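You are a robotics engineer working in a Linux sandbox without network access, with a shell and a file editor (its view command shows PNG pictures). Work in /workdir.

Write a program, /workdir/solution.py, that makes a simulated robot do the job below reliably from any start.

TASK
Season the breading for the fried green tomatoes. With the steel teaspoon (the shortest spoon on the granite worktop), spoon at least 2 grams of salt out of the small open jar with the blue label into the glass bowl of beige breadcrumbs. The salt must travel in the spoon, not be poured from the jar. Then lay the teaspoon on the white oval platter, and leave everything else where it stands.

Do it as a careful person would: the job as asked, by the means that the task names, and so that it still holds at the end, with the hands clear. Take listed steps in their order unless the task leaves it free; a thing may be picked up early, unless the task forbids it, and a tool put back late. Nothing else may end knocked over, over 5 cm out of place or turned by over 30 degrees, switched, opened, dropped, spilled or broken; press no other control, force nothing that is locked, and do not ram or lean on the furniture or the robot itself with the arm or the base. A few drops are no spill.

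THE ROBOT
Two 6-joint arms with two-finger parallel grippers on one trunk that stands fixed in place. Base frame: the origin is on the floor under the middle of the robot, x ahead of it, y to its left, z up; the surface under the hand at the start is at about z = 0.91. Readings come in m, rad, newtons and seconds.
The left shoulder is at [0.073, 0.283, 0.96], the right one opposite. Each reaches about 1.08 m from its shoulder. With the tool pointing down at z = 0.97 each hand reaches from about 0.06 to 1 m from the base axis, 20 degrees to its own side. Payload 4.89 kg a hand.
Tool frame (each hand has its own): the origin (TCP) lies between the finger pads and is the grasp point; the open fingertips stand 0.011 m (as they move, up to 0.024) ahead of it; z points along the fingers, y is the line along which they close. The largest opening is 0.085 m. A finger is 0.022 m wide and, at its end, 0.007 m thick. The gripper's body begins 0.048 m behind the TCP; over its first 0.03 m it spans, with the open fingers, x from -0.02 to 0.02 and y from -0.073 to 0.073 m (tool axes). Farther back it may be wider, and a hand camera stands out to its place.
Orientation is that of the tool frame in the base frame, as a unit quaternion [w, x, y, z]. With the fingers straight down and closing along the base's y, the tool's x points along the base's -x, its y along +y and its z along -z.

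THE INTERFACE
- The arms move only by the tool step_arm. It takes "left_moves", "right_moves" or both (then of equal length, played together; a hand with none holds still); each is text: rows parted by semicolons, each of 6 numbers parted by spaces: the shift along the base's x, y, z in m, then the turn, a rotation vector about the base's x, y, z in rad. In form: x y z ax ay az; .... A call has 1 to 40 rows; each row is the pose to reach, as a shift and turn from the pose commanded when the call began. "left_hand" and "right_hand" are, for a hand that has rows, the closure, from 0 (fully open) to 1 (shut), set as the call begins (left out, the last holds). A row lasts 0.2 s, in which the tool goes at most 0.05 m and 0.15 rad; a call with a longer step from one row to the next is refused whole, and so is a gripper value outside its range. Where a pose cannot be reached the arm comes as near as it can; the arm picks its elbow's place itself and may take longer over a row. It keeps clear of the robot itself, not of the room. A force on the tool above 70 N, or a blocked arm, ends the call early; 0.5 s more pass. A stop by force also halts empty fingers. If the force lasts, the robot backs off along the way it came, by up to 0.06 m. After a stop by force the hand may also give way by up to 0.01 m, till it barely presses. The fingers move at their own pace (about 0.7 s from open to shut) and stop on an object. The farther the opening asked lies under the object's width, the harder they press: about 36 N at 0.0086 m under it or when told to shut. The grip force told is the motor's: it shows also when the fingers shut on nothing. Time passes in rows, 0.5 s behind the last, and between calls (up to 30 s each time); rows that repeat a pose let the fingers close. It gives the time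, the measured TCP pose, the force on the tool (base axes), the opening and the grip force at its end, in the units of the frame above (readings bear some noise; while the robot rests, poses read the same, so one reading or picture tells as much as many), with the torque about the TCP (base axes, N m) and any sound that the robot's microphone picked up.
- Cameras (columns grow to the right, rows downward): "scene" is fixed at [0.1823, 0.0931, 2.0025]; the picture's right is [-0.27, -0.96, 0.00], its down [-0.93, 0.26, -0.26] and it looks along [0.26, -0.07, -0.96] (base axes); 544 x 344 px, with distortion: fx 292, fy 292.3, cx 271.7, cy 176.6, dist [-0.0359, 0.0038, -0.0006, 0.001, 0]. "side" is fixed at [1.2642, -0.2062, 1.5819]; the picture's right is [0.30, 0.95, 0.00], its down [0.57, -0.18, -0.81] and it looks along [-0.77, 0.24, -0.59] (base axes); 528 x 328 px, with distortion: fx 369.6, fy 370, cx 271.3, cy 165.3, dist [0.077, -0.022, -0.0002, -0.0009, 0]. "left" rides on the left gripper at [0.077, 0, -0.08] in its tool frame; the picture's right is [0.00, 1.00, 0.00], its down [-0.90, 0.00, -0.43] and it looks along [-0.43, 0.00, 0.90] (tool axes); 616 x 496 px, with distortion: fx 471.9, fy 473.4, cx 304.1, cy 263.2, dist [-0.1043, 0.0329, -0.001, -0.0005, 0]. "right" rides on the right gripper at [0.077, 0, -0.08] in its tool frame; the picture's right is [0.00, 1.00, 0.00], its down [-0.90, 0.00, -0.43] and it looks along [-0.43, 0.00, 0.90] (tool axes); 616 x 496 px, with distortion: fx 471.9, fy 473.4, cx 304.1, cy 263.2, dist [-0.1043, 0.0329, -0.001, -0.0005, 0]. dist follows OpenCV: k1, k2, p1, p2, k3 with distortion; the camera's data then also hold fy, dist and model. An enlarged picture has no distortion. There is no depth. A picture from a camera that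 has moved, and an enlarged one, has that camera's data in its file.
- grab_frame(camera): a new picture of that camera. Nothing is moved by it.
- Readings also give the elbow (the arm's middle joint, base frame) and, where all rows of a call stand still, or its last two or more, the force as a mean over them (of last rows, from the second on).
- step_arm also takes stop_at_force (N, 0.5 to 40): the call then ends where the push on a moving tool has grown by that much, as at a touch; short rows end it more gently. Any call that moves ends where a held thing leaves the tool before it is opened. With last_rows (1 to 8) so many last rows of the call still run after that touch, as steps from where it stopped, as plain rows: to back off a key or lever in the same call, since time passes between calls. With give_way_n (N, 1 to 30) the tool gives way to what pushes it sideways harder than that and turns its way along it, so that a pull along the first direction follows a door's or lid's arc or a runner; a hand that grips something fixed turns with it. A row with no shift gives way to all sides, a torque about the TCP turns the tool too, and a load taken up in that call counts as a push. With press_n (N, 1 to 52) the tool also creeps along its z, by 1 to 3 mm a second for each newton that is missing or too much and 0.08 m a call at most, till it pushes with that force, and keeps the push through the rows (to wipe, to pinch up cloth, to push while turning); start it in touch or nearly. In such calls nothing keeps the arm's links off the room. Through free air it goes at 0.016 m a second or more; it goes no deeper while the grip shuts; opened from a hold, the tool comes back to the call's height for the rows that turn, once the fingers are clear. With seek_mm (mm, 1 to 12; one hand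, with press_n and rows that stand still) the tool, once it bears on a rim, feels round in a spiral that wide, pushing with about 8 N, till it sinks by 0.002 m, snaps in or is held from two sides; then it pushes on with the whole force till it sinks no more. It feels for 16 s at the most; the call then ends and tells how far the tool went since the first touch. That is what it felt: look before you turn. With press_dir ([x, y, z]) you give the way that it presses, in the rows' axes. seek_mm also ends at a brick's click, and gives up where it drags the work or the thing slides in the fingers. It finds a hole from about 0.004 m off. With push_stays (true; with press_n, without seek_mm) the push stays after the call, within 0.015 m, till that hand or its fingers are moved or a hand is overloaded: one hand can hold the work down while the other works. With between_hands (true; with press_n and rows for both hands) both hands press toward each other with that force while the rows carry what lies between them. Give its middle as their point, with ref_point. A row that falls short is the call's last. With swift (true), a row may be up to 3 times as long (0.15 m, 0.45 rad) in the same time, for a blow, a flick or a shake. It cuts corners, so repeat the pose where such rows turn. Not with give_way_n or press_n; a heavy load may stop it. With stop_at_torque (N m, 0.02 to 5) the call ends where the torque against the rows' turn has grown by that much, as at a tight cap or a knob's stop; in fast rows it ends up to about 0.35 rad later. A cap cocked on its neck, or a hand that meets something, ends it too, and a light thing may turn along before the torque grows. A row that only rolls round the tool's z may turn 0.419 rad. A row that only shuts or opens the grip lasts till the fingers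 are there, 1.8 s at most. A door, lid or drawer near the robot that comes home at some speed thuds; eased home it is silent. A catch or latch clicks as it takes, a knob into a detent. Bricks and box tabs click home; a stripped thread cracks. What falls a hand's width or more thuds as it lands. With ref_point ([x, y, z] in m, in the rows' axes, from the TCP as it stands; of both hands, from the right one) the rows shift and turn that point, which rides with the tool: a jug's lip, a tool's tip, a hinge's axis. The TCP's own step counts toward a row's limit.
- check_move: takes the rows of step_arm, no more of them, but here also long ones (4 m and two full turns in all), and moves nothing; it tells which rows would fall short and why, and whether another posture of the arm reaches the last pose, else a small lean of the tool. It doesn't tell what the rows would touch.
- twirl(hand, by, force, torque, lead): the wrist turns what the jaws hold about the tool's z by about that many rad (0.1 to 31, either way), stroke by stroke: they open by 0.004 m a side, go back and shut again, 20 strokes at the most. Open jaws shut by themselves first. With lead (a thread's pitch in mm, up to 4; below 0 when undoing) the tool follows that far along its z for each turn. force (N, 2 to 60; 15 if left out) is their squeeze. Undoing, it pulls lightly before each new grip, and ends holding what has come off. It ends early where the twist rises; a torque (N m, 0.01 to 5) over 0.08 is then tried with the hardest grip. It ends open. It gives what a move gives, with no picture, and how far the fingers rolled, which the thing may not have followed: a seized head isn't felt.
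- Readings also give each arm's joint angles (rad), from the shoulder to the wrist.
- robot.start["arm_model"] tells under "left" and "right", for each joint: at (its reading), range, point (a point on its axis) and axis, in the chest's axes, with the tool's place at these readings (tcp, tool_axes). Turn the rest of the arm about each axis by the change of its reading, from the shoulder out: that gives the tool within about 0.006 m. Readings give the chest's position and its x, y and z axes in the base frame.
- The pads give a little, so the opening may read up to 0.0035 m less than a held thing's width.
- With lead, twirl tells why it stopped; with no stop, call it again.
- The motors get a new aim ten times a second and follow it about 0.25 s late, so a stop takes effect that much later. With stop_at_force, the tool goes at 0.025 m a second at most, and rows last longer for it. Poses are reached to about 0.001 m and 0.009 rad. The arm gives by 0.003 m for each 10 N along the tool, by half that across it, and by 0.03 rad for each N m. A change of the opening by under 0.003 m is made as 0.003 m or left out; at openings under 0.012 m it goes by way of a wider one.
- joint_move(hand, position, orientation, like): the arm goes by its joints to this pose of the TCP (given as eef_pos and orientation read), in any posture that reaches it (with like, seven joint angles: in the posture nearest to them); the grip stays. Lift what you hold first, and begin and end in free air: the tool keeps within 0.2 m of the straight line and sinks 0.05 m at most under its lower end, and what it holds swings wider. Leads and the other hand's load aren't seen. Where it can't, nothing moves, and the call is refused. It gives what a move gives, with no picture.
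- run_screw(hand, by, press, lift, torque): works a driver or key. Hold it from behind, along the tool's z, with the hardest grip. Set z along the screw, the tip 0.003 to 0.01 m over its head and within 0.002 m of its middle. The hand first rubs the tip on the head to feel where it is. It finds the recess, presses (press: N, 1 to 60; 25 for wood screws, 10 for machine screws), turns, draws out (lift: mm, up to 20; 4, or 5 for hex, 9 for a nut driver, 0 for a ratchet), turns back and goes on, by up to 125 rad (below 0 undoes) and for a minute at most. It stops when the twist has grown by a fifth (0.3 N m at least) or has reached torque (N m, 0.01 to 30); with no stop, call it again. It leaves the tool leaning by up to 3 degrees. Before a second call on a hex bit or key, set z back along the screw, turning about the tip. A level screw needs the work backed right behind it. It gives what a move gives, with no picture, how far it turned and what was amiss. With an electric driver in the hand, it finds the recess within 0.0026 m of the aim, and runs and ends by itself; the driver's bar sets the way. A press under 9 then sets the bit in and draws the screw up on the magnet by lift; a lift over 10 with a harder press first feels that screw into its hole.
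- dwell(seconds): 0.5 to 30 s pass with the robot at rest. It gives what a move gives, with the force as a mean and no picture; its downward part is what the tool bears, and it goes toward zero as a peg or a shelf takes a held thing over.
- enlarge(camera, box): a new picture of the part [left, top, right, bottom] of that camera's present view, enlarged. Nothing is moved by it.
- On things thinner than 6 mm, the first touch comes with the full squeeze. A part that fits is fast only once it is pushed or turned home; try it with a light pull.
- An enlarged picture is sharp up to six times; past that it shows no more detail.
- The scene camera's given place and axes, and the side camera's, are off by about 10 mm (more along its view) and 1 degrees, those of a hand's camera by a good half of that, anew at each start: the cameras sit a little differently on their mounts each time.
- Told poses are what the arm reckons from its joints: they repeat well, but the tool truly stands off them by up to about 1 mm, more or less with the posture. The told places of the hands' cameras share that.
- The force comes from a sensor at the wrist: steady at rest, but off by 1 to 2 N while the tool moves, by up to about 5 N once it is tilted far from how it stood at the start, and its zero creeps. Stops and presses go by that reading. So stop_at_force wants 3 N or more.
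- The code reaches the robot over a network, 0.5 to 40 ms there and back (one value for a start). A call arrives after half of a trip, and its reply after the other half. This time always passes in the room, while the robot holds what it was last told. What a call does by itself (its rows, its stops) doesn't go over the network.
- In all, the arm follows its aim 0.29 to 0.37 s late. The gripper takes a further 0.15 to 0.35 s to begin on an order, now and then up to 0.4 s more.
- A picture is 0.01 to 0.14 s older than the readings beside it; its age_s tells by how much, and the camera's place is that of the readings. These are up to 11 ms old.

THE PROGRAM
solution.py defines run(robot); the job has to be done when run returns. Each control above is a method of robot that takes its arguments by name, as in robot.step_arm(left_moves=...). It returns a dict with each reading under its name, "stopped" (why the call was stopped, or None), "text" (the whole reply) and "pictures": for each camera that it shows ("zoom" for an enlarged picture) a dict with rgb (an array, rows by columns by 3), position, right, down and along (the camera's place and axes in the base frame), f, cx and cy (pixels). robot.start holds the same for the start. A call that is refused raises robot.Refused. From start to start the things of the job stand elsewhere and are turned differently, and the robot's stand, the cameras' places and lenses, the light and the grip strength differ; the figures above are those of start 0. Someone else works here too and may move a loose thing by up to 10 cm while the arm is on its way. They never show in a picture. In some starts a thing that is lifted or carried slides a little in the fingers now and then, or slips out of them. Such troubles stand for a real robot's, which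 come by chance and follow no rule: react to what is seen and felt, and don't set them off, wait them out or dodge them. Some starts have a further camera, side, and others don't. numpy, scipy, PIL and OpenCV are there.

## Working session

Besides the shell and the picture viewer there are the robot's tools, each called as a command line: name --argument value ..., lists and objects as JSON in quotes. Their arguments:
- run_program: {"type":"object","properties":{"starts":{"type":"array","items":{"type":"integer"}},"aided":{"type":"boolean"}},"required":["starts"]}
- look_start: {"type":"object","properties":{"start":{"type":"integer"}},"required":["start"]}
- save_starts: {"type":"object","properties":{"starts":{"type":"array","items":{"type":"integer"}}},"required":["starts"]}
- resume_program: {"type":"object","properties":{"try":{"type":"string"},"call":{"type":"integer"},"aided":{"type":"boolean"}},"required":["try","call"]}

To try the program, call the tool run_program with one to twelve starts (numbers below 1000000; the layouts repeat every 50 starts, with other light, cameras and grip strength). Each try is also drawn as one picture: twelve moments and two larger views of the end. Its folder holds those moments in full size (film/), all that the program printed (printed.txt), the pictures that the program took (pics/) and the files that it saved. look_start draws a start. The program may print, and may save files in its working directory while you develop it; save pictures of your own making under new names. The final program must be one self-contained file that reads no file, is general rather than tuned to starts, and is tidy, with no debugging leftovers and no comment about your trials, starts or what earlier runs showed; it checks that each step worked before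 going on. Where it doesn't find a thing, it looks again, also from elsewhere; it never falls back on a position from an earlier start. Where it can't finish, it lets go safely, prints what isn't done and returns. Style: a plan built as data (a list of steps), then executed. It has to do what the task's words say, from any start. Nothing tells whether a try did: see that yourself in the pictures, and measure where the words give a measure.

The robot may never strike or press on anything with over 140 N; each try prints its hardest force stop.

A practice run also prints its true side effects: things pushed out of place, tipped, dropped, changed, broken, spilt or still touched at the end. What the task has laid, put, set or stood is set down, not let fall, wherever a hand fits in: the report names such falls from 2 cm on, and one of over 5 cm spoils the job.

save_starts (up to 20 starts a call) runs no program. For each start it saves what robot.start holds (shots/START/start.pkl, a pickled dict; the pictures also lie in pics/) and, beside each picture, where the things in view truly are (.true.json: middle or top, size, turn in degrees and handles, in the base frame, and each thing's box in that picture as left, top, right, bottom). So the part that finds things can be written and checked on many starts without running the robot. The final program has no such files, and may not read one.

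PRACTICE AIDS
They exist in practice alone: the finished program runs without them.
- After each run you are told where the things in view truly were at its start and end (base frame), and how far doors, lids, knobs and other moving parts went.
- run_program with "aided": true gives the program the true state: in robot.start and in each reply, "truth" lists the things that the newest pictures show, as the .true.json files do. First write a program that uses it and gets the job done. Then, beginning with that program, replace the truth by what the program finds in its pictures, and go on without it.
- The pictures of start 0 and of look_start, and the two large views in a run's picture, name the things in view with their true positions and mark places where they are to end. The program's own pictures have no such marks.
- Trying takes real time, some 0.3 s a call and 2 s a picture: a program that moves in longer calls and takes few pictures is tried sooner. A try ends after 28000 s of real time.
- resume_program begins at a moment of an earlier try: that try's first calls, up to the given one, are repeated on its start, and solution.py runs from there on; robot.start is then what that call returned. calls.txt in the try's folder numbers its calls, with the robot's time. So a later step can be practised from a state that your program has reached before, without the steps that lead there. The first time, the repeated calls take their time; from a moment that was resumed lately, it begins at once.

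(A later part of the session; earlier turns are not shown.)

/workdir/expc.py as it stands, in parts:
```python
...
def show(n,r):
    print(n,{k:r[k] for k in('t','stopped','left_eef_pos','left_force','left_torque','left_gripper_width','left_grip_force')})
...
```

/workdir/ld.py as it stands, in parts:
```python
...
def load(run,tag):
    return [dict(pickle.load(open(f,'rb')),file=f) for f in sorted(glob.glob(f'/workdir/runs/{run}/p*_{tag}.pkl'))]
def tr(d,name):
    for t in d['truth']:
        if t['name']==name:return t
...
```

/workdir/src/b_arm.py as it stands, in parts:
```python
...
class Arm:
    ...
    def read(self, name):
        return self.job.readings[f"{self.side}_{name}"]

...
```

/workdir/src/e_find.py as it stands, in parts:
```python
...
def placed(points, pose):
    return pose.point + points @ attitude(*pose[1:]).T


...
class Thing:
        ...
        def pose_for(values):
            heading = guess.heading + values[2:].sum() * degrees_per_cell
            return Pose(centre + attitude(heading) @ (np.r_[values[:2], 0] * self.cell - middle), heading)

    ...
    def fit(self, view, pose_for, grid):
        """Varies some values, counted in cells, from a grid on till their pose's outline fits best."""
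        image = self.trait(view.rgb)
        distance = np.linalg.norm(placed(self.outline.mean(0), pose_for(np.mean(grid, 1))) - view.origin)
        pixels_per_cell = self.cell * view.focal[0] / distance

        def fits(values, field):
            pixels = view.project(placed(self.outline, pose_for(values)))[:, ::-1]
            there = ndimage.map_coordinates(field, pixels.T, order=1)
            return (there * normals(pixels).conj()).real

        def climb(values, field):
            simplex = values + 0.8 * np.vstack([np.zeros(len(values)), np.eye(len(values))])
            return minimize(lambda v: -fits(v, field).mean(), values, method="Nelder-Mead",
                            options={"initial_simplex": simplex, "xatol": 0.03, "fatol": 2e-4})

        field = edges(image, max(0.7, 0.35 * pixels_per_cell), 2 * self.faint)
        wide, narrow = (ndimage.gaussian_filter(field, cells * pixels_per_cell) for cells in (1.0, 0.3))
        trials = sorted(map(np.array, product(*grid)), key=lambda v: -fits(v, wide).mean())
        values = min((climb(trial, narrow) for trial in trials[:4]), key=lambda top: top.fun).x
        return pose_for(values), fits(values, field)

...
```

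```bash
cd /workdir && cat src/f_job.py dev_log.py build.sh ld.py
```

```text
# ------------------------------------------------------------------ the job

WANTED_GRAMS, AIMED_GRAMS = 2.0, 3.6    # the second allows for a misjudged spoonful
HALF_OPEN, SHUT = 0.7, 1.0
TOUCH = 4.0                             # N
CLEAR = 0.125                           # height at which hand and spoon pass over jar and bowl

Grip = namedtuple("Grip", "distance lean")
# Leaning back, the hand can tip the spoon steeply into the jar, and the camera sees into its bowl.
WORKING_GRIP = Grip(0.092, 30)
TURNING_GRIPS = [Grip(0.062, 0), Grip(0.092, 0), Grip(0.092, 15), Grip(0.062, -15), Grip(0.11, 0)]

# The hand that is not needed waits here.
PARKED = Pose(np.array([0.24, -0.42, 1.61]), 180, 38, 36)
# Spots that are looked at in turn; together they cover the worktop within reach.
LOOKOUTS = [(0.36, 0.22), (0.76, 0.14), (0.38, -0.14), (0.62, -0.08), (0.36, -0.34), (0.42, 0.48), (0.72, 0.42),
            (0.42, 0.04)]

# The way of the spoon's tip through the jar: ahead of its axis (mm), over the worktop (mm), pitch.
OVER_JAR = (15, 80, 10)
INTO_JAR = [(12, 56, 40), (-2, 44, 70), (-6, 28, 80)]
THROUGH_SALT = [(-5, 6.5, 78), (8, 6.5, 65), (22.5, 6.5, 54), (22.5, 20, 45), (22.5, 30, 37.5), (22.5, 40, 28.5),
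                (22.5, 50, 18.5), (22.5, 60, 9), (20, 80, -8)]
# Its way over the middle of the crumbs: over the worktop (mm), heading past the arm's own, pitch, roll.
OVER_BOWL = (130, 32, -8, 0)
TIPPING = [(95, 42, 20, -20), (70, 62, 65, -70)]


class Job:
    """What is known of the scene and of the work done, and the actions that the plan calls."""

    def __init__(self, robot):
        self.robot, self.readings = robot, robot.start
        self.worktop = WORKTOP_Z
        self.arm, self.idle_arm = Arm(self, "left"), Arm(self, "right")
        self.eye = self.arm.eye
        self.seen = {}              # each thing's pose when it was last seen
        self.grip = None            # the spoon's frame on the tool while it is held
        self.resting_place = None   # where the spoon lay when it was taken
        self.grip_is_good = self.dipping = False
        self.parked = self.calibrated = self.laid = False
        self.load = self.added = 0.0

    # -------------------------------------------------------------- state

    def obstacles(self):
        sizes = {CRUMBS: (BOWL_RADIUS, BOWL_HEIGHT)}
        if not self.dipping:
            sizes[JAR] = (JAR_RADIUS, JAR_HEIGHT)
        return [Obstacle(self.seen[thing].point, radius, self.worktop + height)
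                for thing, (radius, height) in sizes.items() if thing in self.seen]

    def check_grip(self):
        left = "left the tool" in (self.readings["stopped"] or "") or self.arm.read("gripper_width") < 0.0012
        if self.grip and left:
            self.seen[TEASPOON] = self.arm.where(self.grip)
            self.grip, self.load = None, 0.0
            raise Dropped("the teaspoon slipped out of the fingers")

    @property
    def seasoned(self):
        return self.added >= AIMED_GRAMS

    # -------------------------------------------------------------- looking

    def get_clear(self):
        """Goes straight up till hand and spoon are above jar and bowl."""
        place, tool = self.arm.tool()
        points = np.vstack([Arm.HULL] + ([self.grip.origin] if self.grip else []))
        lowest = (place + points @ tool.T)[:, 2].min()
        self.arm.rise(HAND, place[2] + self.worktop + CLEAR - 0.02 - lowest)
        self.dipping = False

    def look_down(self, spot, distance=0.44):
        """A view of a spot from above, with the least turn of the wrist; None if out of reach."""
        self.get_clear()
        target = at_height(spot, self.worktop)
        now, outward = self.arm.where(self.eye.frame).heading, self.arm.outward(target)
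        headings = sorted(outward + np.arange(60, 301, 30), key=lambda heading: angle_between(heading, now))
        pitches = (0,) if self.load else (0, -15, 15)
        return self.eye.look_at(target, distance, [(heading, pitch) for pitch in pitches for heading in headings])

    def notice(self, thing, view, floor=0.0):
        """Looks for a thing in the present view and keeps its pose."""
        pose = thing.find(view, self.worktop + floor) if view else None
        if pose and thing is TEASPOON and view.origin[2] > self.worktop + 0.3:
            closer = self.eye.enlarge(placed(thing.outline, pose), 30)
            pose = thing.find(closer, self.worktop + floor, pose.point, 0.17)
        if pose:
            self.seen[thing] = pose
        return pose

    def search(self, things):
        """Finds things anew: first round where they last were, then all over the worktop."""
        last = [self.seen[thing].point for thing in things if thing in self.seen]
        spots = last + sorted(LOOKOUTS, key=lambda spot: gap(spot, last[0])) if last else LOOKOUTS
        for distance, spot in product((0.44, 0.32), spots):
            view = self.look_down(spot, distance)
            things = [thing for thing in things if not self.notice(thing, view)]
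            if not things:
                return
        raise Trouble("could not find the " + " and the ".join(thing.name for thing in things))

    def hover(self, thing, pose_over, tolerance, step=0.04):
        """Brings the spoon over a thing till a fresh look finds the thing where it was expected."""
        for _ in range(5):
            expected, pose = self.seen[thing], pose_over(self.seen[thing])
            if gap(self.arm.where(self.grip).point, pose.point) > 0.012:
                self.get_clear()
                self.carry_to(pose._replace(point=at_height(pose.point, max(pose.point[2], self.worktop + CLEAR))))
            self.arm.move(self.grip, [pose], step)
            if not self.notice(thing, self.eye.take()):
                self.search([thing])
            elif gap(self.seen[thing].point, expected.point) < tolerance:
                return self.seen[thing]
        raise Trouble(f"the {thing.name} does not stay where it is seen")

    def inspect_spoon(self):
        """Measures how the spoon sits in the fingers, and returns the grams of salt on it."""
        view = self.eye.enlarge(placed(HELD_SPOON.outline, self.arm.where(self.grip)), 45)
        tool = self.eye.tool_of(view)
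        grip = HELD_SPOON.grip_seen(view, tool, self.grip)
        if grip is None:
            self.grip_is_good = False
            return 0.0
        self.grip, wanted = grip, grip_frame(*WORKING_GRIP)
        slide, _, sag = wanted.axes.T @ (grip.origin - wanted.origin)
        self.grip_is_good = -0.005 < slide < 0.02 and -0.016 < sag < 0.008
        return HELD_SPOON.grams(view, pose_of(grip, *tool))

    # -------------------------------------------------------------- handling the spoon

    def grasp_pose(self, spoon, grip, margin=Arm.MARGIN):
        """The pose of a grip's frame for taking the spoon, a little askew if need be; or None."""
        for askew in (0, 3, -3, 6, -6, 9, -9):
            pose = turned(spoon, askew, grip.distance)
            if self.arm.can_hold(grip_frame(*grip), [pose, raised(pose, CLEAR)], margin):
                return pose
        return None

    def pinch(self, grip):
        """Comes down on the spoon, looking on the way, and shuts the fingers on its handle."""
        frame, pose = grip_frame(*grip), self.grasp_pose(self.seen[TEASPOON], grip)
        self.get_clear()
        if not pose or not self.arm.travel(frame, [raised(pose, CLEAR)], closure=HALF_OPEN):
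            raise Trouble("no free way to the teaspoon")
        for height in (0.03, 0.012):
            expected, view = self.seen[TEASPOON], self.eye.take()
            self.notice(JAR, view)
            spoon = self.notice(TEASPOON, view)
            if spoon is None:
                self.search([TEASPOON])
            pose = spoon and self.grasp_pose(spoon, grip)
            if not pose or gap(spoon.point, expected.point) > 0.012 or angle_between(spoon.heading, expected.heading) > 8:
                raise Trouble("the teaspoon is not where it was")
            self.arm.move(frame, [raised(pose, height)], step=0.02)
        self.touch_down(frame, pose)
        self.arm.move(frame, [raised(self.arm.where(frame), 0.001)])
        self.arm.set_fingers(SHUT)
        if not 0.0015 < self.arm.read("gripper_width") < 0.011:
            self.arm.set_fingers(HALF_OPEN)
            raise Trouble("the fingers missed the teaspoon's handle")
        self.grip, self.resting_place = frame, pose

    def touch_down(self, frame, pose):
        if not self.arm.move(frame, [raised(pose, -0.012)], step=0.001, touch=TOUCH):
            raise Trouble("felt nothing under the hand")

    def carry_to(self, pose):
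        if self.load:
            self.arm.move(self.grip, [pose], step=0.025, turn=5)
        elif not self.arm.travel(self.grip, [pose]):
            raise Trouble("no free way for the teaspoon")

    def set_down(self, pose):
        """Lowers the spoon from above the pose till it lies, and lets go."""
        frame = self.grip
        self.arm.move(frame, [raised(pose, 0.014)], step=0.02)
        self.touch_down(frame, pose)
        self.grip, self.load, self.seen[TEASPOON] = None, 0.0, pose
        self.arm.set_fingers(HALF_OPEN)
        self.get_clear()

    def in_jar(self, jar, heading, stations):
        return [Pose(jar.point + ahead(heading) * out / 1000 + UP * height / 1000, heading, pitch)
                for out, height, pitch in stations]

    def in_bowl(self, bowl, stations):
        outward = self.arm.outward(bowl.point)
        poses = [Pose(bowl.point + UP * height / 1000, outward + turn, pitch, roll)
                 for height, turn, pitch, roll in stations]
        return [pose._replace(point=pose.point + attitude(*pose[1:]) @ [0.012, 0, 0]) for pose in poses]

    # -------------------------------------------------------------- the plan's actions

    def park_idle_arm(self):
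        for arm in (self.idle_arm, self.arm):
            arm.rise(HAND, self.worktop + 0.32, step=0.04)
        if not self.idle_arm.travel(HAND, [PARKED]):
            raise Trouble("no free way for the idle arm")
        self.parked = True

    def survey(self):
        self.search([thing for thing in (TEASPOON, JAR, CRUMBS, PLATTER) if thing not in self.seen])

    def calibrate(self):
        spoon, jar = self.seen[TEASPOON].point, self.seen[JAR].point
        views = []
        for spot in (at_height(spoon + share * (jar - spoon), self.worktop) for share in (0.3, 0.6)):
            outward = self.arm.outward(spot)
            for turn, pitch, distance in ((105, 0, 0.42), (60, 10, 0.25), (130, -10, 0.3), (210, 25, 0.25)):
                aims = [(outward + turn + more, pitch + lean) for more in (0, -30, 30) for lean in (0, 10, -10)]
                views.append(self.eye.look_at(spot, distance, aims))
            views = [view for view in views if view]
            measured = measure_mount(views, spot) if len(views) > 2 else None
            if measured:
                self.eye.mount_error, self.worktop = measured
                self.calibrated = True
                for thing in (TEASPOON, JAR):
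                    self.seen[thing] = thing.find(views[0], self.worktop) or self.seen[thing]
                return
        raise Trouble("the camera's views of the worktop do not agree")

    def turn_spoon(self):
        """Lays the spoon the other way round where the working grip is out of reach or room."""
        spoon = self.seen[TEASPOON]
        for by, grip in product((180, 160, 200, 140, 220, 120, 240, 90, 270, 60, 300), TURNING_GRIPS):
            goal = turned(spoon, by, SPOON_LENGTH / 2)
            beside_jar = min(gap(point, self.seen[JAR].point) for point in placed(TEASPOON.outline, goal))
            if (beside_jar > JAR_RADIUS + 0.008 and self.grasp_pose(spoon, grip)
                    and self.arm.can_hold(grip_frame(*grip), [goal, raised(goal, CLEAR)])
                    and self.grasp_pose(goal, WORKING_GRIP, margin=0.012)):
                break
        else:
            raise Trouble("there is no room to take the teaspoon")
        self.pinch(grip)
        self.grip_is_good = False
        lift = 0.03 if gap(goal.point, self.seen[JAR].point) > 0.19 < gap(spoon.point, self.seen[JAR].point) else 0.09
        self.arm.rise(self.grip, goal.point[2] + lift)
        self.carry_to(raised(goal, lift))
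        self.set_down(goal)

    def take_spoon(self):
        self.pinch(WORKING_GRIP)
        self.get_clear()
        self.inspect_spoon()

    def put_spoon_back(self):
        self.get_clear()
        self.carry_to(raised(self.resting_place, CLEAR))
        self.set_down(self.resting_place)

    def fill_spoon(self):
        def heading_at(jar):
            stations = [OVER_JAR] + INTO_JAR + THROUGH_SALT
            for heading in self.arm.outward(jar.point) + np.array([105, 90, 120, 75, 135, 60, 150, 45, 180, 210]):
                if self.arm.can_hold(self.grip, self.in_jar(jar, heading, stations), margin=-0.01):
                    return heading
            raise Trouble("the jar is out of reach")

        jar = self.hover(JAR, lambda jar: self.in_jar(jar, heading_at(jar), [OVER_JAR])[0], 0.004, step=0.02)
        self.inspect_spoon()
        if not self.grip_is_good:
            raise Trouble("the teaspoon has shifted in the fingers")
        heading, self.dipping = heading_at(jar), True
        self.arm.move(self.grip, self.in_jar(jar, heading, INTO_JAR), step=0.01, turn=5, settle=0)
        self.arm.move(self.grip, self.in_jar(jar, heading, THROUGH_SALT), step=0.003, turn=2.5)
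        self.dipping = False
        self.load = max(self.inspect_spoon(), 0.01)

    def empty_spoon(self):
        bowl = self.hover(CRUMBS, lambda bowl: self.in_bowl(bowl, [OVER_BOWL])[0], 0.015)
        before = self.inspect_spoon()
        poses = self.in_bowl(bowl, TIPPING + TIPPING[:1] + [OVER_BOWL])
        self.arm.move(self.grip, poses[:2], step=0.02, turn=5, settle=4)
        self.arm.move(self.grip, poses[2:])
        after = self.inspect_spoon()
        self.added += max(before - after, 0.0)
        self.load = 0.0

    def lay_spoon(self):
        def pose_on(platter):
            for turn, shift in product((0, 180, 30, 210, -30, 150, 60, 240, -60, 120), (0, 0.03, -0.03)):
                heading = platter.heading + turn
                middle = platter.point + shift * ahead(platter.heading) + UP * (PLATTER_FLOOR + SPOON_TIP_HEIGHT)
                pose = Pose(middle + SPOON_LENGTH / 2 * ahead(heading), heading)
                if self.arm.can_hold(self.grip, [pose, raised(pose, 0.24)]):
                    return pose
            raise Trouble("the platter is out of reach")

        platter = self.hover(PLATTER, lambda platter: raised(pose_on(platter), 0.24), 0.015)
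        self.inspect_spoon()
        self.set_down(pose_on(platter))
        self.check_platter()

    def check_platter(self):
        view = self.look_down(self.seen[PLATTER].point)
        platter, spoon = self.notice(PLATTER, view), self.notice(TEASPOON, view, PLATTER_FLOOR)
        if not (platter and spoon):
            self.search([PLATTER, TEASPOON])
        platter, spoon = self.seen[PLATTER], self.seen[TEASPOON]
        on_platter = (placed(TEASPOON.outline, spoon) - platter.point) @ attitude(platter.heading)
        self.laid = np.linalg.norm(on_platter[:, :2] / PLATTER_AXES, axis=1).max() < 0.9

    def let_go(self):
        """Leaves things safe: the spoon laid down, the hand up."""
        for action in (self.put_spoon_back, self.get_clear) if self.grip else (self.get_clear,):
            try:
                action()
            except (Trouble, self.robot.Refused) as trouble:
                print(f"Could not {action.__name__.replace('_', ' ')}: {trouble}.")


# ------------------------------------------------------------------ the plan

# The first step that is due is done next, so a slip or a thin spoonful leads back by itself.
Step = namedtuple("Step", "name action due tries")

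PLAN = [
    Step("park the idle arm", Job.park_idle_arm, lambda job: not job.parked, 2),
    Step("find the things", Job.survey, lambda job: len(job.seen) < 4, 2),
    Step("measure the camera's mount", Job.calibrate, lambda job: not job.calibrated, 2),
    Step("turn the teaspoon within reach", Job.turn_spoon,
         lambda job: not (job.grip or job.laid or job.grasp_pose(job.seen[TEASPOON], WORKING_GRIP)), 6),
    Step("take the teaspoon", Job.take_spoon, lambda job: not (job.grip or job.laid), 12),
    Step("empty the teaspoon over the breadcrumbs", Job.empty_spoon, lambda job: job.load > 0, 10),
    Step("put the teaspoon down for a new grip", Job.put_spoon_back,
         lambda job: job.grip and not (job.grip_is_good or job.seasoned), 6),
    Step("fill the teaspoon with salt", Job.fill_spoon, lambda job: not job.seasoned, 10),
    Step("lay the teaspoon on the platter", Job.lay_spoon, lambda job: not job.laid, 4),
]


def run(robot):
    job = Job(robot)
    tries = dict.fromkeys(PLAN, 0)
    while step := next((step for step in PLAN if step.due(job)), None):
        tries[step] += 1
        if tries[step] > step.tries:
            print(f"Giving up: could not {step.name}.")
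            break
        try:
            step.action(job)
        except (Trouble, robot.Refused) as trouble:
            print(f"While trying to {step.name}: {trouble}.")
    job.let_go()
    print(f"About {job.added:.1f} g of salt went into the breadcrumbs.")
    if job.added < WANTED_GRAMS:
        print(f"Not done: that is less than {WANTED_GRAMS:.0f} g.")
    print("The teaspoon lies on the platter." if job.laid else "Not done: the teaspoon is not on the platter.")


# ---- development logging
import pickle,time
ALIAS={'bowl of breadcrumbs':'crumb bowl','platter':'serving platter'}
def truth(job,name):
    for t in job.robot.truth:
        if t['name']==ALIAS.get(name,name):return t
class Spy:
    def __init__(s,robot): s.r=robot;s.start=robot.start;s.Refused=robot.Refused;s.truth=list(robot.start.get('truth') or []);s.n=0;s.tag='';s.log=open('log.txt','w')
    def say(s,*a):print(s.n,*a,file=s.log,flush=True)
    def __getattr__(s,name):
        f=getattr(s.r,name)
        def g(**kw):
            r=f(**kw);s.n+=1;j=s.job
            if r.get('truth'):
                names={t['name'] for t in r['truth']}
                s.truth=list(r['truth'])+[t for t in s.truth if t['name'] not in names]
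            if r.get('pictures'):
                tag=s.tag+('_zoom' if name=='enlarge' else '')
                pickle.dump(dict(pic=list(r['pictures'].values())[0],truth=s.truth,tag=tag,mount=j.eye.mount_error,worktop=j.worktop,balance=np.exp(-np.median(j.eye.casts,0)),grip=j.grip and tuple(j.grip),eye=(j.eye.origin,j.eye.axes)),open(f'p{s.n:03d}_{tag}.pkl','wb'))
            if r.get('stopped') and 'as much as was asked' not in r['stopped']:print('STOP',s.n,'t=%.0f'%r['t'],r['stopped'][:150],np.round(r['left_eef_pos'],3))
            if name=='check_move' and 'fall short' in r['text']:s.say('CHECK',r['text'][:300])
            if r.get('sound') : print('SOUND',s.n,r['sound'])
            return r
        return g
_init=Job.__init__
def _i(self,robot):robot.job=self;_init(self,robot)
Job.__init__=_i
_notice=Job.notice
def _n(self,thing,view,floor=0.0):
    p=_notice(self,thing,view,floor);t=truth(self,thing.name);e=''
    if p and t:
        c=p.point-(0.07*ahead(p.heading) if thing is TEASPOON else 0);e=np.round((c-t['centre'])[:2]*1000,1).tolist()
        if thing is TEASPOON:e+=[round(float((p.heading-t['yaw']+180)%360-180),1),'tilt',t['tilt']]
    self.robot.say('notice',thing.name,p and (p.point.round(3).tolist(),round(float(p.heading))),e);return p
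Job.notice=_n
_insp=Job.inspect_spoon
def _s(self):
    old=self.robot.tag;self.robot.tag+='_held';g=_insp(self);self.robot.tag=old;w=grip_frame(*WORKING_GRIP);t=truth(self,'teaspoon');P=self.arm.where(self.grip);e=''
    if t:
        c=placed(np.array([-0.07,0,-0.0026]),P);e=f"err {np.round(attitude(*P[1:]).T@(np.array(t['centre'])-c)*1000,1)} tilt {t['tilt']} vs {P.pitch:.1f} jar {truth(self,'salt jar')['centre']} {truth(self,'salt jar')['tilt']}"
    self.robot.say('held',np.round(w.axes.T@(self.grip.origin-w.origin)*1000,1),f'score {HELD_SPOON.score:.2f} g {g:.2f} w',self.arm.read('gripper_width'),self.arm.read('grip_force'),e);return g
Job.inspect_spoon=_s
def _wrap(step):
    def act(job):
        job.robot.tag=step.action.__name__;job.robot.say('==',step.name,'t=%.0f'%job.readings['t']);STEPS.append(step.action.__name__.split('_')[0])
        try:step.action(job)
        except Exception as e:job.robot.say('!!',repr(e));raise
        finally:
            if step.action is Job.fill_spoon:STEPS[-1]+='(%.1f)'%job.load
    return step._replace(action=act)
STEPS=[];PLAN[:]=map(_wrap,PLAN)
_run=run
def run(robot):
    try:_run(Spy(robot))
    finally:print(*STEPS[3:])
#!/bin/bash
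cd /workdir; if [ "$1" = final ]; then cat src/[a-w]_*.py > solution.py; else cat src/[a-w]_*.py dev_log.py $2 > solution.py; fi; python3 -m py_compile solution.py && wc -l solution.py
import pickle,glob,sys,time,numpy as np
for f in sorted(glob.glob('/workdir/src/[a-w]_*.py')):exec(open(f).read())
np.set_printoptions(precision=4,suppress=True,linewidth=200)
def load(run,tag):
    return [dict(pickle.load(open(f,'rb')),file=f) for f in sorted(glob.glob(f'/workdir/runs/{run}/p*_{tag}.pkl'))]
def tr(d,name):
    for t in d['truth']:
        if t['name']==name:return t
def save(name,im,scale=1):
    im=np.clip(im,0,255).astype(np.uint8)
    if scale!=1:im=cv2.resize(im,None,fx=scale,fy=scale,interpolation=cv2.INTER_CUBIC)
    cv2.imwrite('/workdir/v/'+name,im[...,::-1] if im.ndim==3 else im)

def balance(run):
    m=np.median([np.median(np.log(np.asarray(d['pic']['rgb'],float)[::4,::4]+20).reshape(-1,3)@(np.eye(3)-1/3),0) for d in load(run,'survey?')],0)
    return np.exp(-m)
```

```bash
cd /workdir && python3 - <<'E'
p='src/e_find.py';s=open(p).read()
s=s.replace("""        distance = np.linalg.norm(placed(self.outline.mean(0), pose_for(np.mean(grid, 1))) - view.origin)
""","""        usual = pose_for(np.array([np.mean(steps) for steps in grid]))
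        distance = np.linalg.norm(placed(self.outline.mean(0), usual) - view.origin)
""")
open(p,'w').write(s)
E
./build.sh
```

```text
1156 solution.py
```

run_program --starts '[4,19,7]' --aided true

```text
start 4: the program ran to its end; ended at 211 s after 166 calls; force stops 0; side effects: none; picture: runs/016_start4/film.png
truly, at the start (base frame, m): teaspoon middle [0.356, -0.17, 0.917], turned 38.0 degrees; salt jar middle [0.516, 0.002, 0.942], turned 52.0 degrees; crumb bowl middle [0.821, 0.184, 0.956], turned -90.0 degrees; serving platter middle [0.32, 0.3, 0.924], turned -90.0 degrees; salt jar cap middle [0.57, -0.15, 0.918], turned -90.0 degrees; green tomato slice middle [0.544, 0.403, 0.92], turned -121.0 degrees; glass lid middle [0.82, -0.187, 1.093], turned -109.0 degrees; green tomato slice middle [0.554, 0.324, 0.92], turned -168.0 degrees; green tomato slice middle [0.653, 0.393, 0.92], turned 51.0 degrees; baking tray middle [0.591, 0.274, 0.922], turned -92.0 degrees; paper towel middle [0.591, 0.273, 0.914], its own corners [[0.484, 0.452, 0.915], [0.474, 0.1, 0.914], [0.698, 0.094, 0.914], [0.708, 0.446, 0.914]], 100% lying open; green tomato slice middle [0.663, 0.307, 0.92], turned 4.0 degrees; green tomato slice middle [0.543, 0.244, 0.92], turned 145.0 degrees; electric skillet middle [0.818, -0.181, 0.992], turned -90.0 degrees; green tomato slice middle [0.666, 0.235, 0.921], turned -43.0 degrees; bamboo board middle [0.795, -0.194, 0.919], turned -90.0 degrees
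truly, at the end (base frame, m): teaspoon middle [0.341, -0.18, 0.917], turned 34.0 degrees; salt jar middle [0.516, 0.002, 0.942], turned 52.0 degrees; crumb bowl middle [0.821, 0.184, 0.956], turned -90.0 degrees; serving platter middle [0.32, 0.3, 0.924], turned -90.0 degrees; salt jar cap middle [0.57, -0.15, 0.918], turned -90.0 degrees
STOP 42 t=65 stopped in row 6 (left hand): the held thing left the tool; the commanded pose is now the measured one [ 0.337 -0.186  1.042]
While trying to take the teaspoon: the teaspoon slipped out of the fingers.
While trying to take the teaspoon: the teaspoon is not where it was.
While trying to take the teaspoon: the teaspoon is not where it was.
While trying to take the teaspoon: the teaspoon is not where it was.
While trying to take the teaspoon: the teaspoon is not where it was.
While trying to take the teaspoon: the teaspoon is not where it was.
While trying to take the teaspoon: the teaspoon is not where it was.
While trying to take the teaspoon: the teaspoon is not where it was.
While trying to take the teaspoon: the teaspoon is not where it was.
While trying to take the teaspoon: the teaspoon is not where it was.
While trying to take the teaspoon: the teaspoon is not where it was.
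While trying to take the teaspoon: the teaspoon is not where it was.
Giving up: could not take the teaspoon.
About 0.0 g of salt went into the breadcrumbs.
Not done: that is less than 2 g.
Not done: the teaspoon is not on the platter.
take take take take take take take take take take take take

start 19: the program ran to its end; ended at 105 s after 79 calls; force stops 0; side effects: none; picture: runs/016_start19/film.png
truly, at the start (base frame, m): teaspoon middle [0.383, -0.233, 0.917], turned 93.0 degrees; salt jar middle [0.526, -0.079, 0.942], turned -177.0 degrees; crumb bowl middle [0.871, 0.084, 0.956], turned -90.0 degrees; serving platter middle [0.37, 0.2, 0.924], turned -90.0 degrees; green tomato slice middle [0.604, 0.224, 0.92], turned -168.0 degrees; green tomato slice middle [0.593, 0.144, 0.92], turned 145.0 degrees; green tomato slice middle [0.594, 0.303, 0.92], turned -121.0 degrees; salt jar cap middle [0.62, -0.25, 0.918], turned -90.0 degrees; baking tray middle [0.641, 0.174, 0.922], turned -92.0 degrees; paper towel middle [0.641, 0.173, 0.914], its own corners [[0.534, 0.352, 0.915], [0.524, 0.0, 0.914], [0.748, -0.006, 0.914], [0.758, 0.346, 0.914]], 100% lying open; green tomato slice middle [0.6, 0.059, 0.92], turned 98.0 degrees; green tomato slice middle [0.713, 0.207, 0.92], turned 4.0 degrees; green tomato slice middle [0.703, 0.292, 0.92], turned 51.0 degrees; green tomato slice middle [0.716, 0.135, 0.921], turned -43.0 degrees; green tomato slice middle [0.706, 0.059, 0.92], turned -90.0 degrees; glass lid middle [0.87, -0.287, 1.093], turned -109.0 degrees
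truly, at the end (base frame, m): teaspoon middle [0.384, -0.233, 0.917], turned -87.0 degrees; salt jar middle [0.526, -0.079, 0.942], turned -177.0 degrees; crumb bowl middle [0.871, 0.084, 0.956], turned -90.0 degrees; serving platter middle [0.37, 0.2, 0.924], turned -90.0 degrees; salt jar cap middle [0.62, -0.25, 0.918], turned -90.0 degrees; green tomato slice middle [0.6, 0.059, 0.92], turned 98.0 degrees; green tomato slice middle [0.593, 0.144, 0.92], turned 145.0 degrees; green tomato slice middle [0.706, 0.059, 0.92], turned -90.0 degrees
While trying to fill the teaspoon with salt: no free way for the teaspoon.
While trying to fill the teaspoon with salt: no free way for the teaspoon.
While trying to fill the teaspoon with salt: no free way for the teaspoon.
While trying to fill the teaspoon with salt: no free way for the teaspoon.
While trying to fill the teaspoon with salt: no free way for the teaspoon.
While trying to fill the teaspoon with salt: no free way for the teaspoon.
While trying to fill the teaspoon with salt: no free way for the teaspoon.
While trying to fill the teaspoon with salt: no free way for the teaspoon.
While trying to fill the teaspoon with salt: no free way for the teaspoon.
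While trying to fill the teaspoon with salt: no free way for the teaspoon.
Giving up: could not fill the teaspoon with salt.
About 0.0 g of salt went into the breadcrumbs.
Not done: that is less than 2 g.
Not done: the teaspoon is not on the platter.
turn take fill(0.0) fill(0.0) fill(0.0) fill(0.0) fill(0.0) fill(0.0) fill(0.0) fill(0.0) fill(0.0) fill(0.0)

start 7: the program ran to its end; ended at 81 s after 57 calls; force stops 0; side effects: none; picture: runs/016_start7/film.png
truly, at the start (base frame, m): teaspoon middle [0.423, -0.219, 0.917], turned -50.0 degrees; salt jar middle [0.574, 0.014, 0.942], turned -87.0 degrees; crumb bowl middle [0.871, 0.184, 0.956], turned -90.0 degrees; serving platter middle [0.37, 0.3, 0.924], turned -90.0 degrees; green tomato slice middle [0.604, 0.324, 0.92], turned -168.0 degrees; green tomato slice middle [0.594, 0.403, 0.92], turned -121.0 degrees; green tomato slice middle [0.593, 0.244, 0.92], turned 145.0 degrees; baking tray middle [0.641, 0.274, 0.922], turned -92.0 degrees; paper towel middle [0.641, 0.273, 0.914], its own corners [[0.534, 0.452, 0.915], [0.524, 0.1, 0.914], [0.748, 0.094, 0.914], [0.758, 0.446, 0.914]], 100% lying open; green tomato slice middle [0.703, 0.392, 0.92], turned 51.0 degrees; green tomato slice middle [0.713, 0.307, 0.92], turned 4.0 degrees; green tomato slice middle [0.6, 0.159, 0.92], turned 98.0 degrees; green tomato slice middle [0.716, 0.235, 0.921], turned -43.0 degrees; salt jar cap middle [0.62, -0.15, 0.918], turned -90.0 degrees; green tomato slice middle [0.706, 0.159, 0.92], turned -90.0 degrees; dredging fork middle [0.555, 0.65, 0.921], turned -86.0 degrees
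truly, at the end (base frame, m): teaspoon middle [0.415, -0.224, 0.917], turned -60.0 degrees; salt jar middle [0.574, 0.014, 0.942], turned -87.0 degrees; crumb bowl middle [0.871, 0.184, 0.956], turned -90.0 degrees; serving platter middle [0.37, 0.3, 0.924], turned -90.0 degrees; salt jar cap middle [0.62, -0.15, 0.918], turned -90.0 degrees; green tomato slice middle [0.6, 0.159, 0.92], turned 98.0 degrees
truly, parts that move: heat dial turns from 0 (shut) to 220 (open) degrees: 40 at the start, 40 to 40 on the way, 40 at the end
While trying to take the teaspoon: the teaspoon is not where it was.
While trying to take the teaspoon: no free way to the teaspoon.
While trying to take the teaspoon: no free way to the teaspoon.
While trying to take the teaspoon: no free way to the teaspoon.
While trying to take the teaspoon: no free way to the teaspoon.
While trying to take the teaspoon: no free way to the teaspoon.
While trying to take the teaspoon: no free way to the teaspoon.
While trying to take the teaspoon: no free way to the teaspoon.
While trying to take the teaspoon: no free way to the teaspoon.
While trying to take the teaspoon: no free way to the teaspoon.
While trying to take the teaspoon: no free way to the teaspoon.
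Giving up: could not take the teaspoon.
About 0.0 g of salt went into the breadcrumbs.
Not done: that is less than 2 g.
Not done: the teaspoon is not on the platter.
take put take take take take take take take take take take take
```

```bash
cd /workdir && for s in 4 19 7; do echo "#### $s"; head -45 runs/016_start$s/log.txt | cut -c1-220; done
```

```text
#### 4
0 == park the idle arm t=0
4 == find the things t=5
7 notice teaspoon None 
7 notice salt jar None 
7 notice bowl of breadcrumbs None 
7 notice platter ([0.319, 0.308, 0.91], 90) [-0.7, 8.0]
10 notice teaspoon None 
10 notice salt jar ([0.509, 0.001, 0.91], 0) [-7.1, -1.3]
10 notice bowl of breadcrumbs ([0.813, 0.183, 0.91], 0) [-8.3, -1.2]
14 notice teaspoon ([0.404, -0.123, 0.92], 38) [-7.2, 3.4, 0.2, 'tilt', 0]
14 == measure the camera's mount t=20
27 == take the teaspoon t=41
30 notice salt jar None 
30 notice teaspoon ([0.411, -0.127, 0.92], 38) [-0.4, -0.1, 0.1, 'tilt', 0]
33 notice salt jar None 
33 notice teaspoon ([0.41, -0.127, 0.92], 39) [-0.4, -0.5, 0.6, 'tilt', 0]
42 !! Dropped('the teaspoon slipped out of the fingers')
42 == take the teaspoon t=65
45 notice salt jar None 
46 notice teaspoon ([0.398, -0.142, 0.92], 35) [-1.0, -1.4, 0.7, 'tilt', 13]
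46 !! Trouble('the teaspoon is not where it was')
46 == take the teaspoon t=67
49 notice salt jar None 
49 notice teaspoon ([0.398, -0.141, 0.92], 35) [-0.7, -0.5, 0.8, 'tilt', 13]
52 notice salt jar None 
52 notice teaspoon None 
58 notice teaspoon ([0.397, -0.14, 0.92], 36) [-0.3, -0.8, 1.8, 'tilt', 13]
58 !! Trouble('the teaspoon is not where it was')
58 == take the teaspoon t=80
61 notice salt jar None 
61 notice teaspoon ([0.398, -0.141, 0.92], 35) [-1.0, -0.9, 0.7, 'tilt', 13]
64 notice salt jar None 
64 notice teaspoon None 
70 notice teaspoon ([0.397, -0.14, 0.92], 36) [-0.4, -0.7, 1.9, 'tilt', 13]
70 !! Trouble('the teaspoon is not where it was')
70 == take the teaspoon t=95
73 notice salt jar None 
73 notice teaspoon ([0.398, -0.141, 0.92], 35) [-0.6, -0.7, 0.8, 'tilt', 13]
76 notice salt jar None 
76 notice teaspoon None 
82 notice teaspoon ([0.397, -0.14, 0.92], 36) [-0.4, -1.0, 1.9, 'tilt', 13]
82 !! Trouble('the teaspoon is not where it was')
82 == take the teaspoon t=108
85 notice salt jar None 
85 notice teaspoon ([0.398, -0.141, 0.92], 35) [-0.6, -0.9, 0.6, 'tilt', 13]
#### 19
0 == park the idle arm t=0
6 == find the things t=6
9 notice teaspoon None 
9 notice salt jar None 
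9 notice bowl of breadcrumbs None 
9 notice platter ([0.367, 0.198, 0.91], 92) [-3.3, -2.4]
12 notice teaspoon None 
12 notice salt jar ([0.529, -0.086, 0.91], 0) [3.4, -7.5]
12 notice bowl of breadcrumbs ([0.879, 0.08, 0.91], 0) [7.6, -3.7]
16 notice teaspoon ([0.381, -0.17, 0.92], 93) [1.9, -6.5, 0.1, 'tilt', 0]
16 == measure the camera's mount t=21
29 == turn the teaspoon within reach t=42
32 notice salt jar None 
32 notice teaspoon ([0.38, -0.163, 0.919], 93) [-0.0, -0.2, -0.2, 'tilt', 0]
35 notice salt jar None 
35 notice teaspoon ([0.38, -0.163, 0.919], 93) [0.0, -0.2, -0.3, 'tilt', 0]
54 == take the teaspoon t=79
57 notice salt jar None 
57 notice teaspoon ([0.386, -0.303, 0.919], 273) [-0.1, 0.0, -0.1, 'tilt', 0]
60 notice salt jar None 
60 notice teaspoon ([0.387, -0.303, 0.919], 273) [-0.2, -0.2, 0.1, 'tilt', 0]
70 held [ 0.2 -0.2 -2.6] score 0.80 g 0.51 w 0.0072 30.9 err [-0.   0.6 -0.4] tilt 0 vs 1.9 jar [0.526, -0.079, 0.942] 0
70 == fill the teaspoon with salt t=94
70 !! Trouble('no free way for the teaspoon')
70 == fill the teaspoon with salt t=94
70 !! Trouble('no free way for the teaspoon')
70 == fill the teaspoon with salt t=94
70 !! Trouble('no free way for the teaspoon')
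70 == fill the teaspoon with salt t=94
70 !! Trouble('no free way for the teaspoon')
70 == fill the teaspoon with salt t=94
70 !! Trouble('no free way for the teaspoon')
70 == fill the teaspoon with salt t=94
70 !! Trouble('no free way for the teaspoon')
70 == fill the teaspoon with salt t=94
70 !! Trouble('no free way for the teaspoon')
70 == fill the teaspoon with salt t=94
70 !! Trouble('no free way for the teaspoon')
70 == fill the teaspoon with salt t=94
70 !! Trouble('no free way for the teaspoon')
70 == fill the teaspoon with salt t=94
70 !! Trouble('no free way for the teaspoon')
#### 7
0 == park the idle arm t=0
4 == find the things t=5
7 notice teaspoon None 
7 notice salt jar None 
7 notice bowl of breadcrumbs None 
7 notice platter ([0.363, 0.297, 0.91], 91) [-6.6, -3.4]
11 notice teaspoon None 
11 notice salt jar ([0.575, 0.008, 0.91], 0) [0.7, -6.1]
11 notice bowl of breadcrumbs ([0.876, 0.182, 0.91], 0) [4.8, -2.4]
15 notice teaspoon ([0.469, -0.279, 0.92], 309) [1.3, -6.4, -0.5, 'tilt', 0]
15 == measure the camera's mount t=20
28 == take the teaspoon t=42
32 notice salt jar None 
32 notice teaspoon ([0.468, -0.273, 0.919], 310) [0.6, -0.5, -0.4, 'tilt', 0]
35 notice salt jar None 
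35 notice teaspoon ([0.468, -0.273, 0.919], 309) [1.0, -0.3, -0.6, 'tilt', 0]
45 held [0. 0. 0.] score 0.28 g 0.00 w 0.0028 23.9 err [-1.7 -3.   2.3] tilt 90 vs 0.1 jar [0.574, 0.014, 0.942] 0
45 == put the teaspoon down for a new grip t=68
54 == take the teaspoon t=79
57 notice salt jar None 
57 notice teaspoon ([0.45, -0.284, 0.919], 299) [1.0, 1.0, -1.1, 'tilt', 18]
57 !! Trouble('the teaspoon is not where it was')
57 == take the teaspoon t=81
57 !! Trouble('no free way to the teaspoon')
57 == take the teaspoon t=81
57 !! Trouble('no free way to the teaspoon')
57 == take the teaspoon t=81
57 !! Trouble('no free way to the teaspoon')
57 == take the teaspoon t=81
57 !! Trouble('no free way to the teaspoon')
57 == take the teaspoon t=81
57 !! Trouble('no free way to the teaspoon')
57 == take the teaspoon t=81
57 !! Trouble('no free way to the teaspoon')
57 == take the teaspoon t=81
57 !! Trouble('no free way to the teaspoon')
57 == take the teaspoon t=81
57 !! Trouble('no free way to the teaspoon')
57 == take the teaspoon t=81
57 !! Trouble('no free way to the teaspoon')
57 == take the teaspoon t=81
57 !! Trouble('no free way to the teaspoon')
```

```bash
cd /workdir && cat > show.py <<'E'
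import sys,pickle,glob,numpy as np,cv2
# show.py out cols scale run:n run:n ...
out,cols,scale=sys.argv[1],int(sys.argv[2]),float(sys.argv[3]);ims=[]
for a in sys.argv[4:]:
    r,ns=a.split(':')
    for n in ns.split(','):
        fs=sorted(glob.glob(f'runs/{r}/p{int(n):03d}_*.pkl')) if n.isdigit() else sorted(glob.glob(f'runs/{r}/p*{n}.pkl'))
        for f in fs:
            d=pickle.load(open(f,'rb'));im=np.ascontiguousarray(np.asarray(d['pic']['rgb'])[...,::-1])
            k=min(616*scale/im.shape[1],496*scale/im.shape[0]);im=cv2.resize(im,None,fx=k,fy=k,interpolation=cv2.INTER_AREA)
            c=np.zeros((int(496*scale)+1,int(616*scale)+1,3),np.uint8);c[:im.shape[0],:im.shape[1]]=im
            cv2.putText(c,r+' '+f.split('/')[-1][:-4],(3,12),0,0.4,(0,255,255),1);ims.append(c)
while len(ims)%cols:ims.append(np.zeros_like(ims[0]))
cv2.imwrite('v/'+out,np.vstack([np.hstack(ims[i:i+cols]) for i in range(0,len(ims),cols)]))
E
ls runs/016_start4 runs/016_start7 | head -80; python3 show.py a.png 3 0.9 016_start4:33,49,52 016_start7:35,45,57
```

```text
runs/016_start4:
calls.txt
film
film.png
log.txt
p007_survey.pkl
p010_survey.pkl
p013_survey.pkl
p014_survey_zoom.pkl
p018_calibrate.pkl
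p021_calibrate.pkl
p024_calibrate.pkl
p027_calibrate.pkl
p030_take_spoon.pkl
p033_take_spoon.pkl
p045_take_spoon.pkl
p046_take_spoon_zoom.pkl
p049_take_spoon.pkl
p052_take_spoon.pkl
p057_take_spoon.pkl
p058_take_spoon_zoom.pkl
p061_take_spoon.pkl
p064_take_spoon.pkl
p069_take_spoon.pkl
p070_take_spoon_zoom.pkl
p073_take_spoon.pkl
p076_take_spoon.pkl
p081_take_spoon.pkl
p082_take_spoon_zoom.pkl
p085_take_spoon.pkl
p088_take_spoon.pkl
p093_take_spoon.pkl
p094_take_spoon_zoom.pkl
p097_take_spoon.pkl
p100_take_spoon.pkl
p105_take_spoon.pkl
p106_take_spoon_zoom.pkl
p109_take_spoon.pkl
p112_take_spoon.pkl
p117_take_spoon.pkl
p118_take_spoon_zoom.pkl
p121_take_spoon.pkl
p124_take_spoon.pkl
p129_take_spoon.pkl
p130_take_spoon_zoom.pkl
p133_take_spoon.pkl
p136_take_spoon.pkl
p141_take_spoon.pkl
p142_take_spoon_zoom.pkl
p145_take_spoon.pkl
p148_take_spoon.pkl
p153_take_spoon.pkl
p154_take_spoon_zoom.pkl
p157_take_spoon.pkl
p160_take_spoon.pkl
p165_take_spoon.pkl
p166_take_spoon_zoom.pkl
pics
printed.txt
solution.py

runs/016_start7:
calls.txt
film
film.png
log.txt
p007_survey.pkl
p010_survey.pkl
p011_survey_zoom.pkl
p014_survey.pkl
p015_survey_zoom.pkl
p019_calibrate.pkl
p022_calibrate.pkl
p025_calibrate.pkl
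p028_calibrate.pkl
p032_take_spoon.pkl
p035_take_spoon.pkl
p045_take_spoon_held_zoom.pkl
p057_take_spoon.pkl
pics
```

View /workdir/v/a.png

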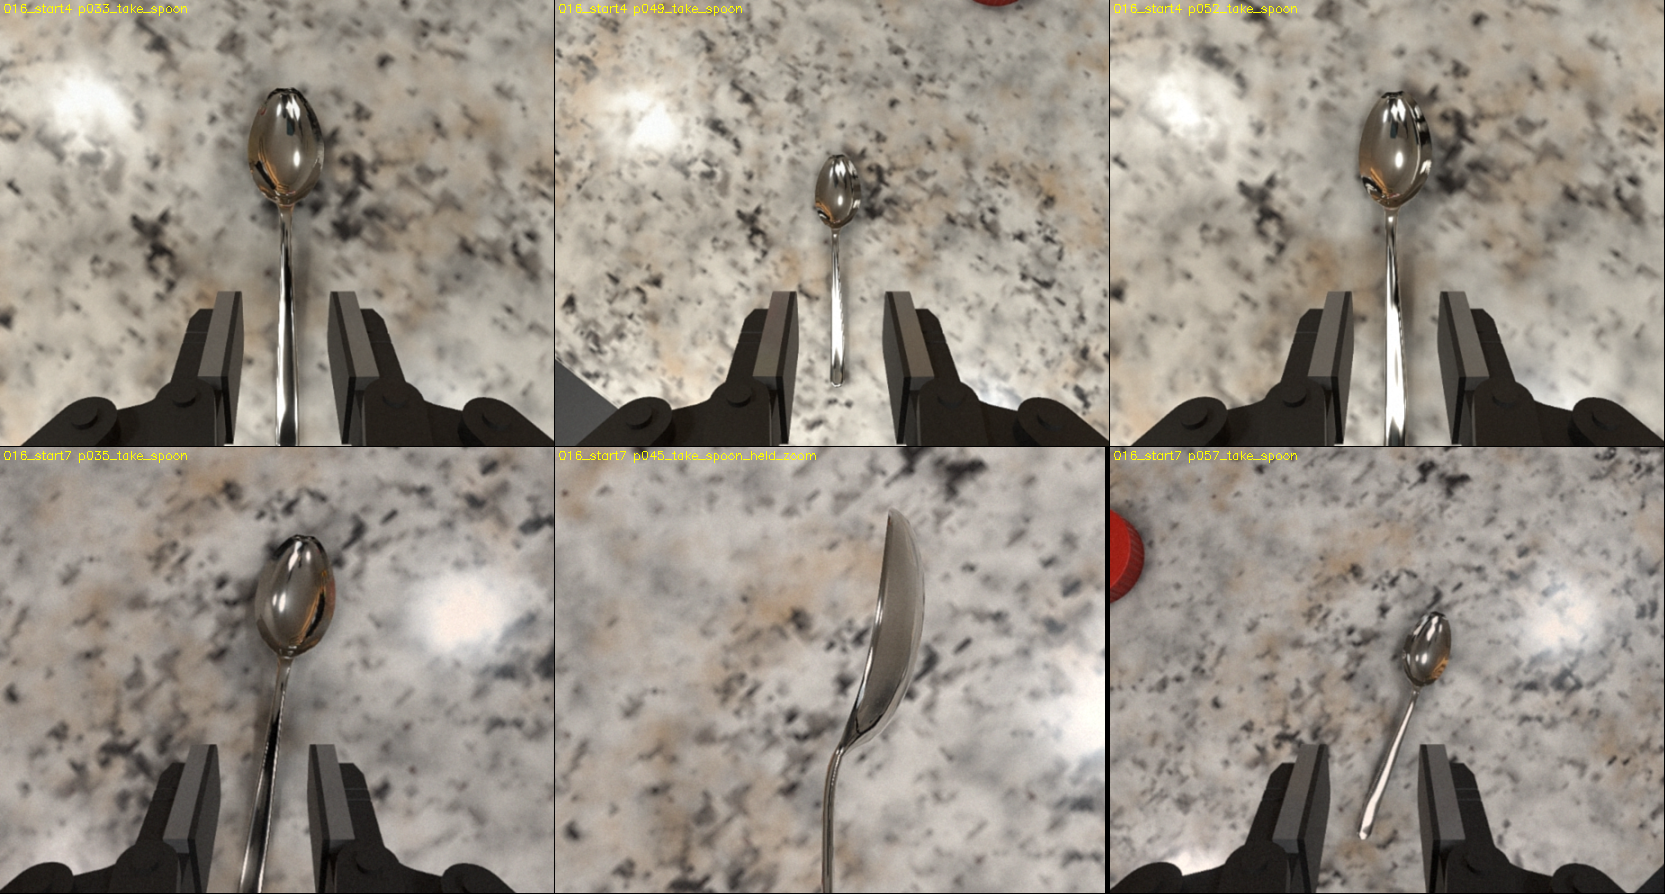

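```bash
cd /workdir && sed -n 30,56p runs/016_start7/calls.txt | cut -c1-260; echo; tail -12 runs/015_start7/calls.txt | cut -c1-200; tail -3 runs/015_start7/log.txt; python3 show.py a.png 3 0.7 015_start7:held_zoom 015_start4:held_zoom 015_start19:held_zoom; python3 - <<'E'
exec(open('/workdir/ld.py').read())
for r in ('015_start7','015_start4','015_start19'):
    for d in load(r,'*held_zoom'):print(r,tr(d,'teaspoon'))
E
```

```text
30 49.7 s step_arm
31 53.6 s step_arm
32 53.6 s grab_frame
33 54.8 s check_move
34 56.9 s step_arm
35 56.9 s grab_frame
36 57.7 s check_move
37 59.0 s step_arm
38 59.0 s check_move
39 62.8 s step_arm
40 62.8 s check_move
41 64.1 s step_arm
42 66.0 s step_arm
43 66.0 s check_move
44 67.9 s step_arm
45 68.0 s enlarge
46 68.1 s check_move
47 69.4 s step_arm
48 69.5 s check_move
49 71.8 s step_arm
50 71.8 s check_move
51 75.6 s step_arm
52 77.5 s step_arm
53 77.5 s check_move
54 79.4 s step_arm
55 79.5 s check_move
56 80.8 s step_arm

34 59.2 s step_arm
35 59.2 s grab_frame
36 60.1 s check_move
37 61.4 s step_arm
38 61.5 s check_move
39 64.7 s step_arm
40 64.7 s check_move
41 66.0 s step_arm
42 67.9 s step_arm
43 68.0 s check_move
44 69.9 s step_arm
45 69.9 s enlarge
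35 notice salt jar None 
35 notice teaspoon ([0.468, -0.273, 0.918], 309) [1.1, -0.3, -0.7, 'tilt', 0]
45 !! ValueError('setting an array element with a sequence. The requested array has an inhomogeneous shape after 1 dimensions. The detected shape was (3,) + inhomogeneous part.')
015_start7 {'name': 'teaspoon', 'centre': [0.423, -0.218, 1.021], 'size': [0.14, 0.029, 0.014], 'yaw': -52.0, 'tilt': 89, 'foot_top_z': [1.001, 1.042], 'handles': [[0.411, -0.203, 1.02]]}
015_start4 {'name': 'teaspoon', 'centre': [0.353, -0.173, 1.022], 'size': [0.14, 0.029, 0.014], 'yaw': 40.0, 'tilt': 18, 'foot_top_z': [1.01, 1.033], 'handles': [[0.338, -0.186, 1.021]]}
015_start19 {'name': 'teaspoon', 'centre': [0.383, -0.234, 1.02], 'size': [0.14, 0.029, 0.014], 'yaw': -87.0, 'tilt': 0, 'foot_top_z': [1.013, 1.028], 'handles': [[0.382, -0.215, 1.02]]}
```

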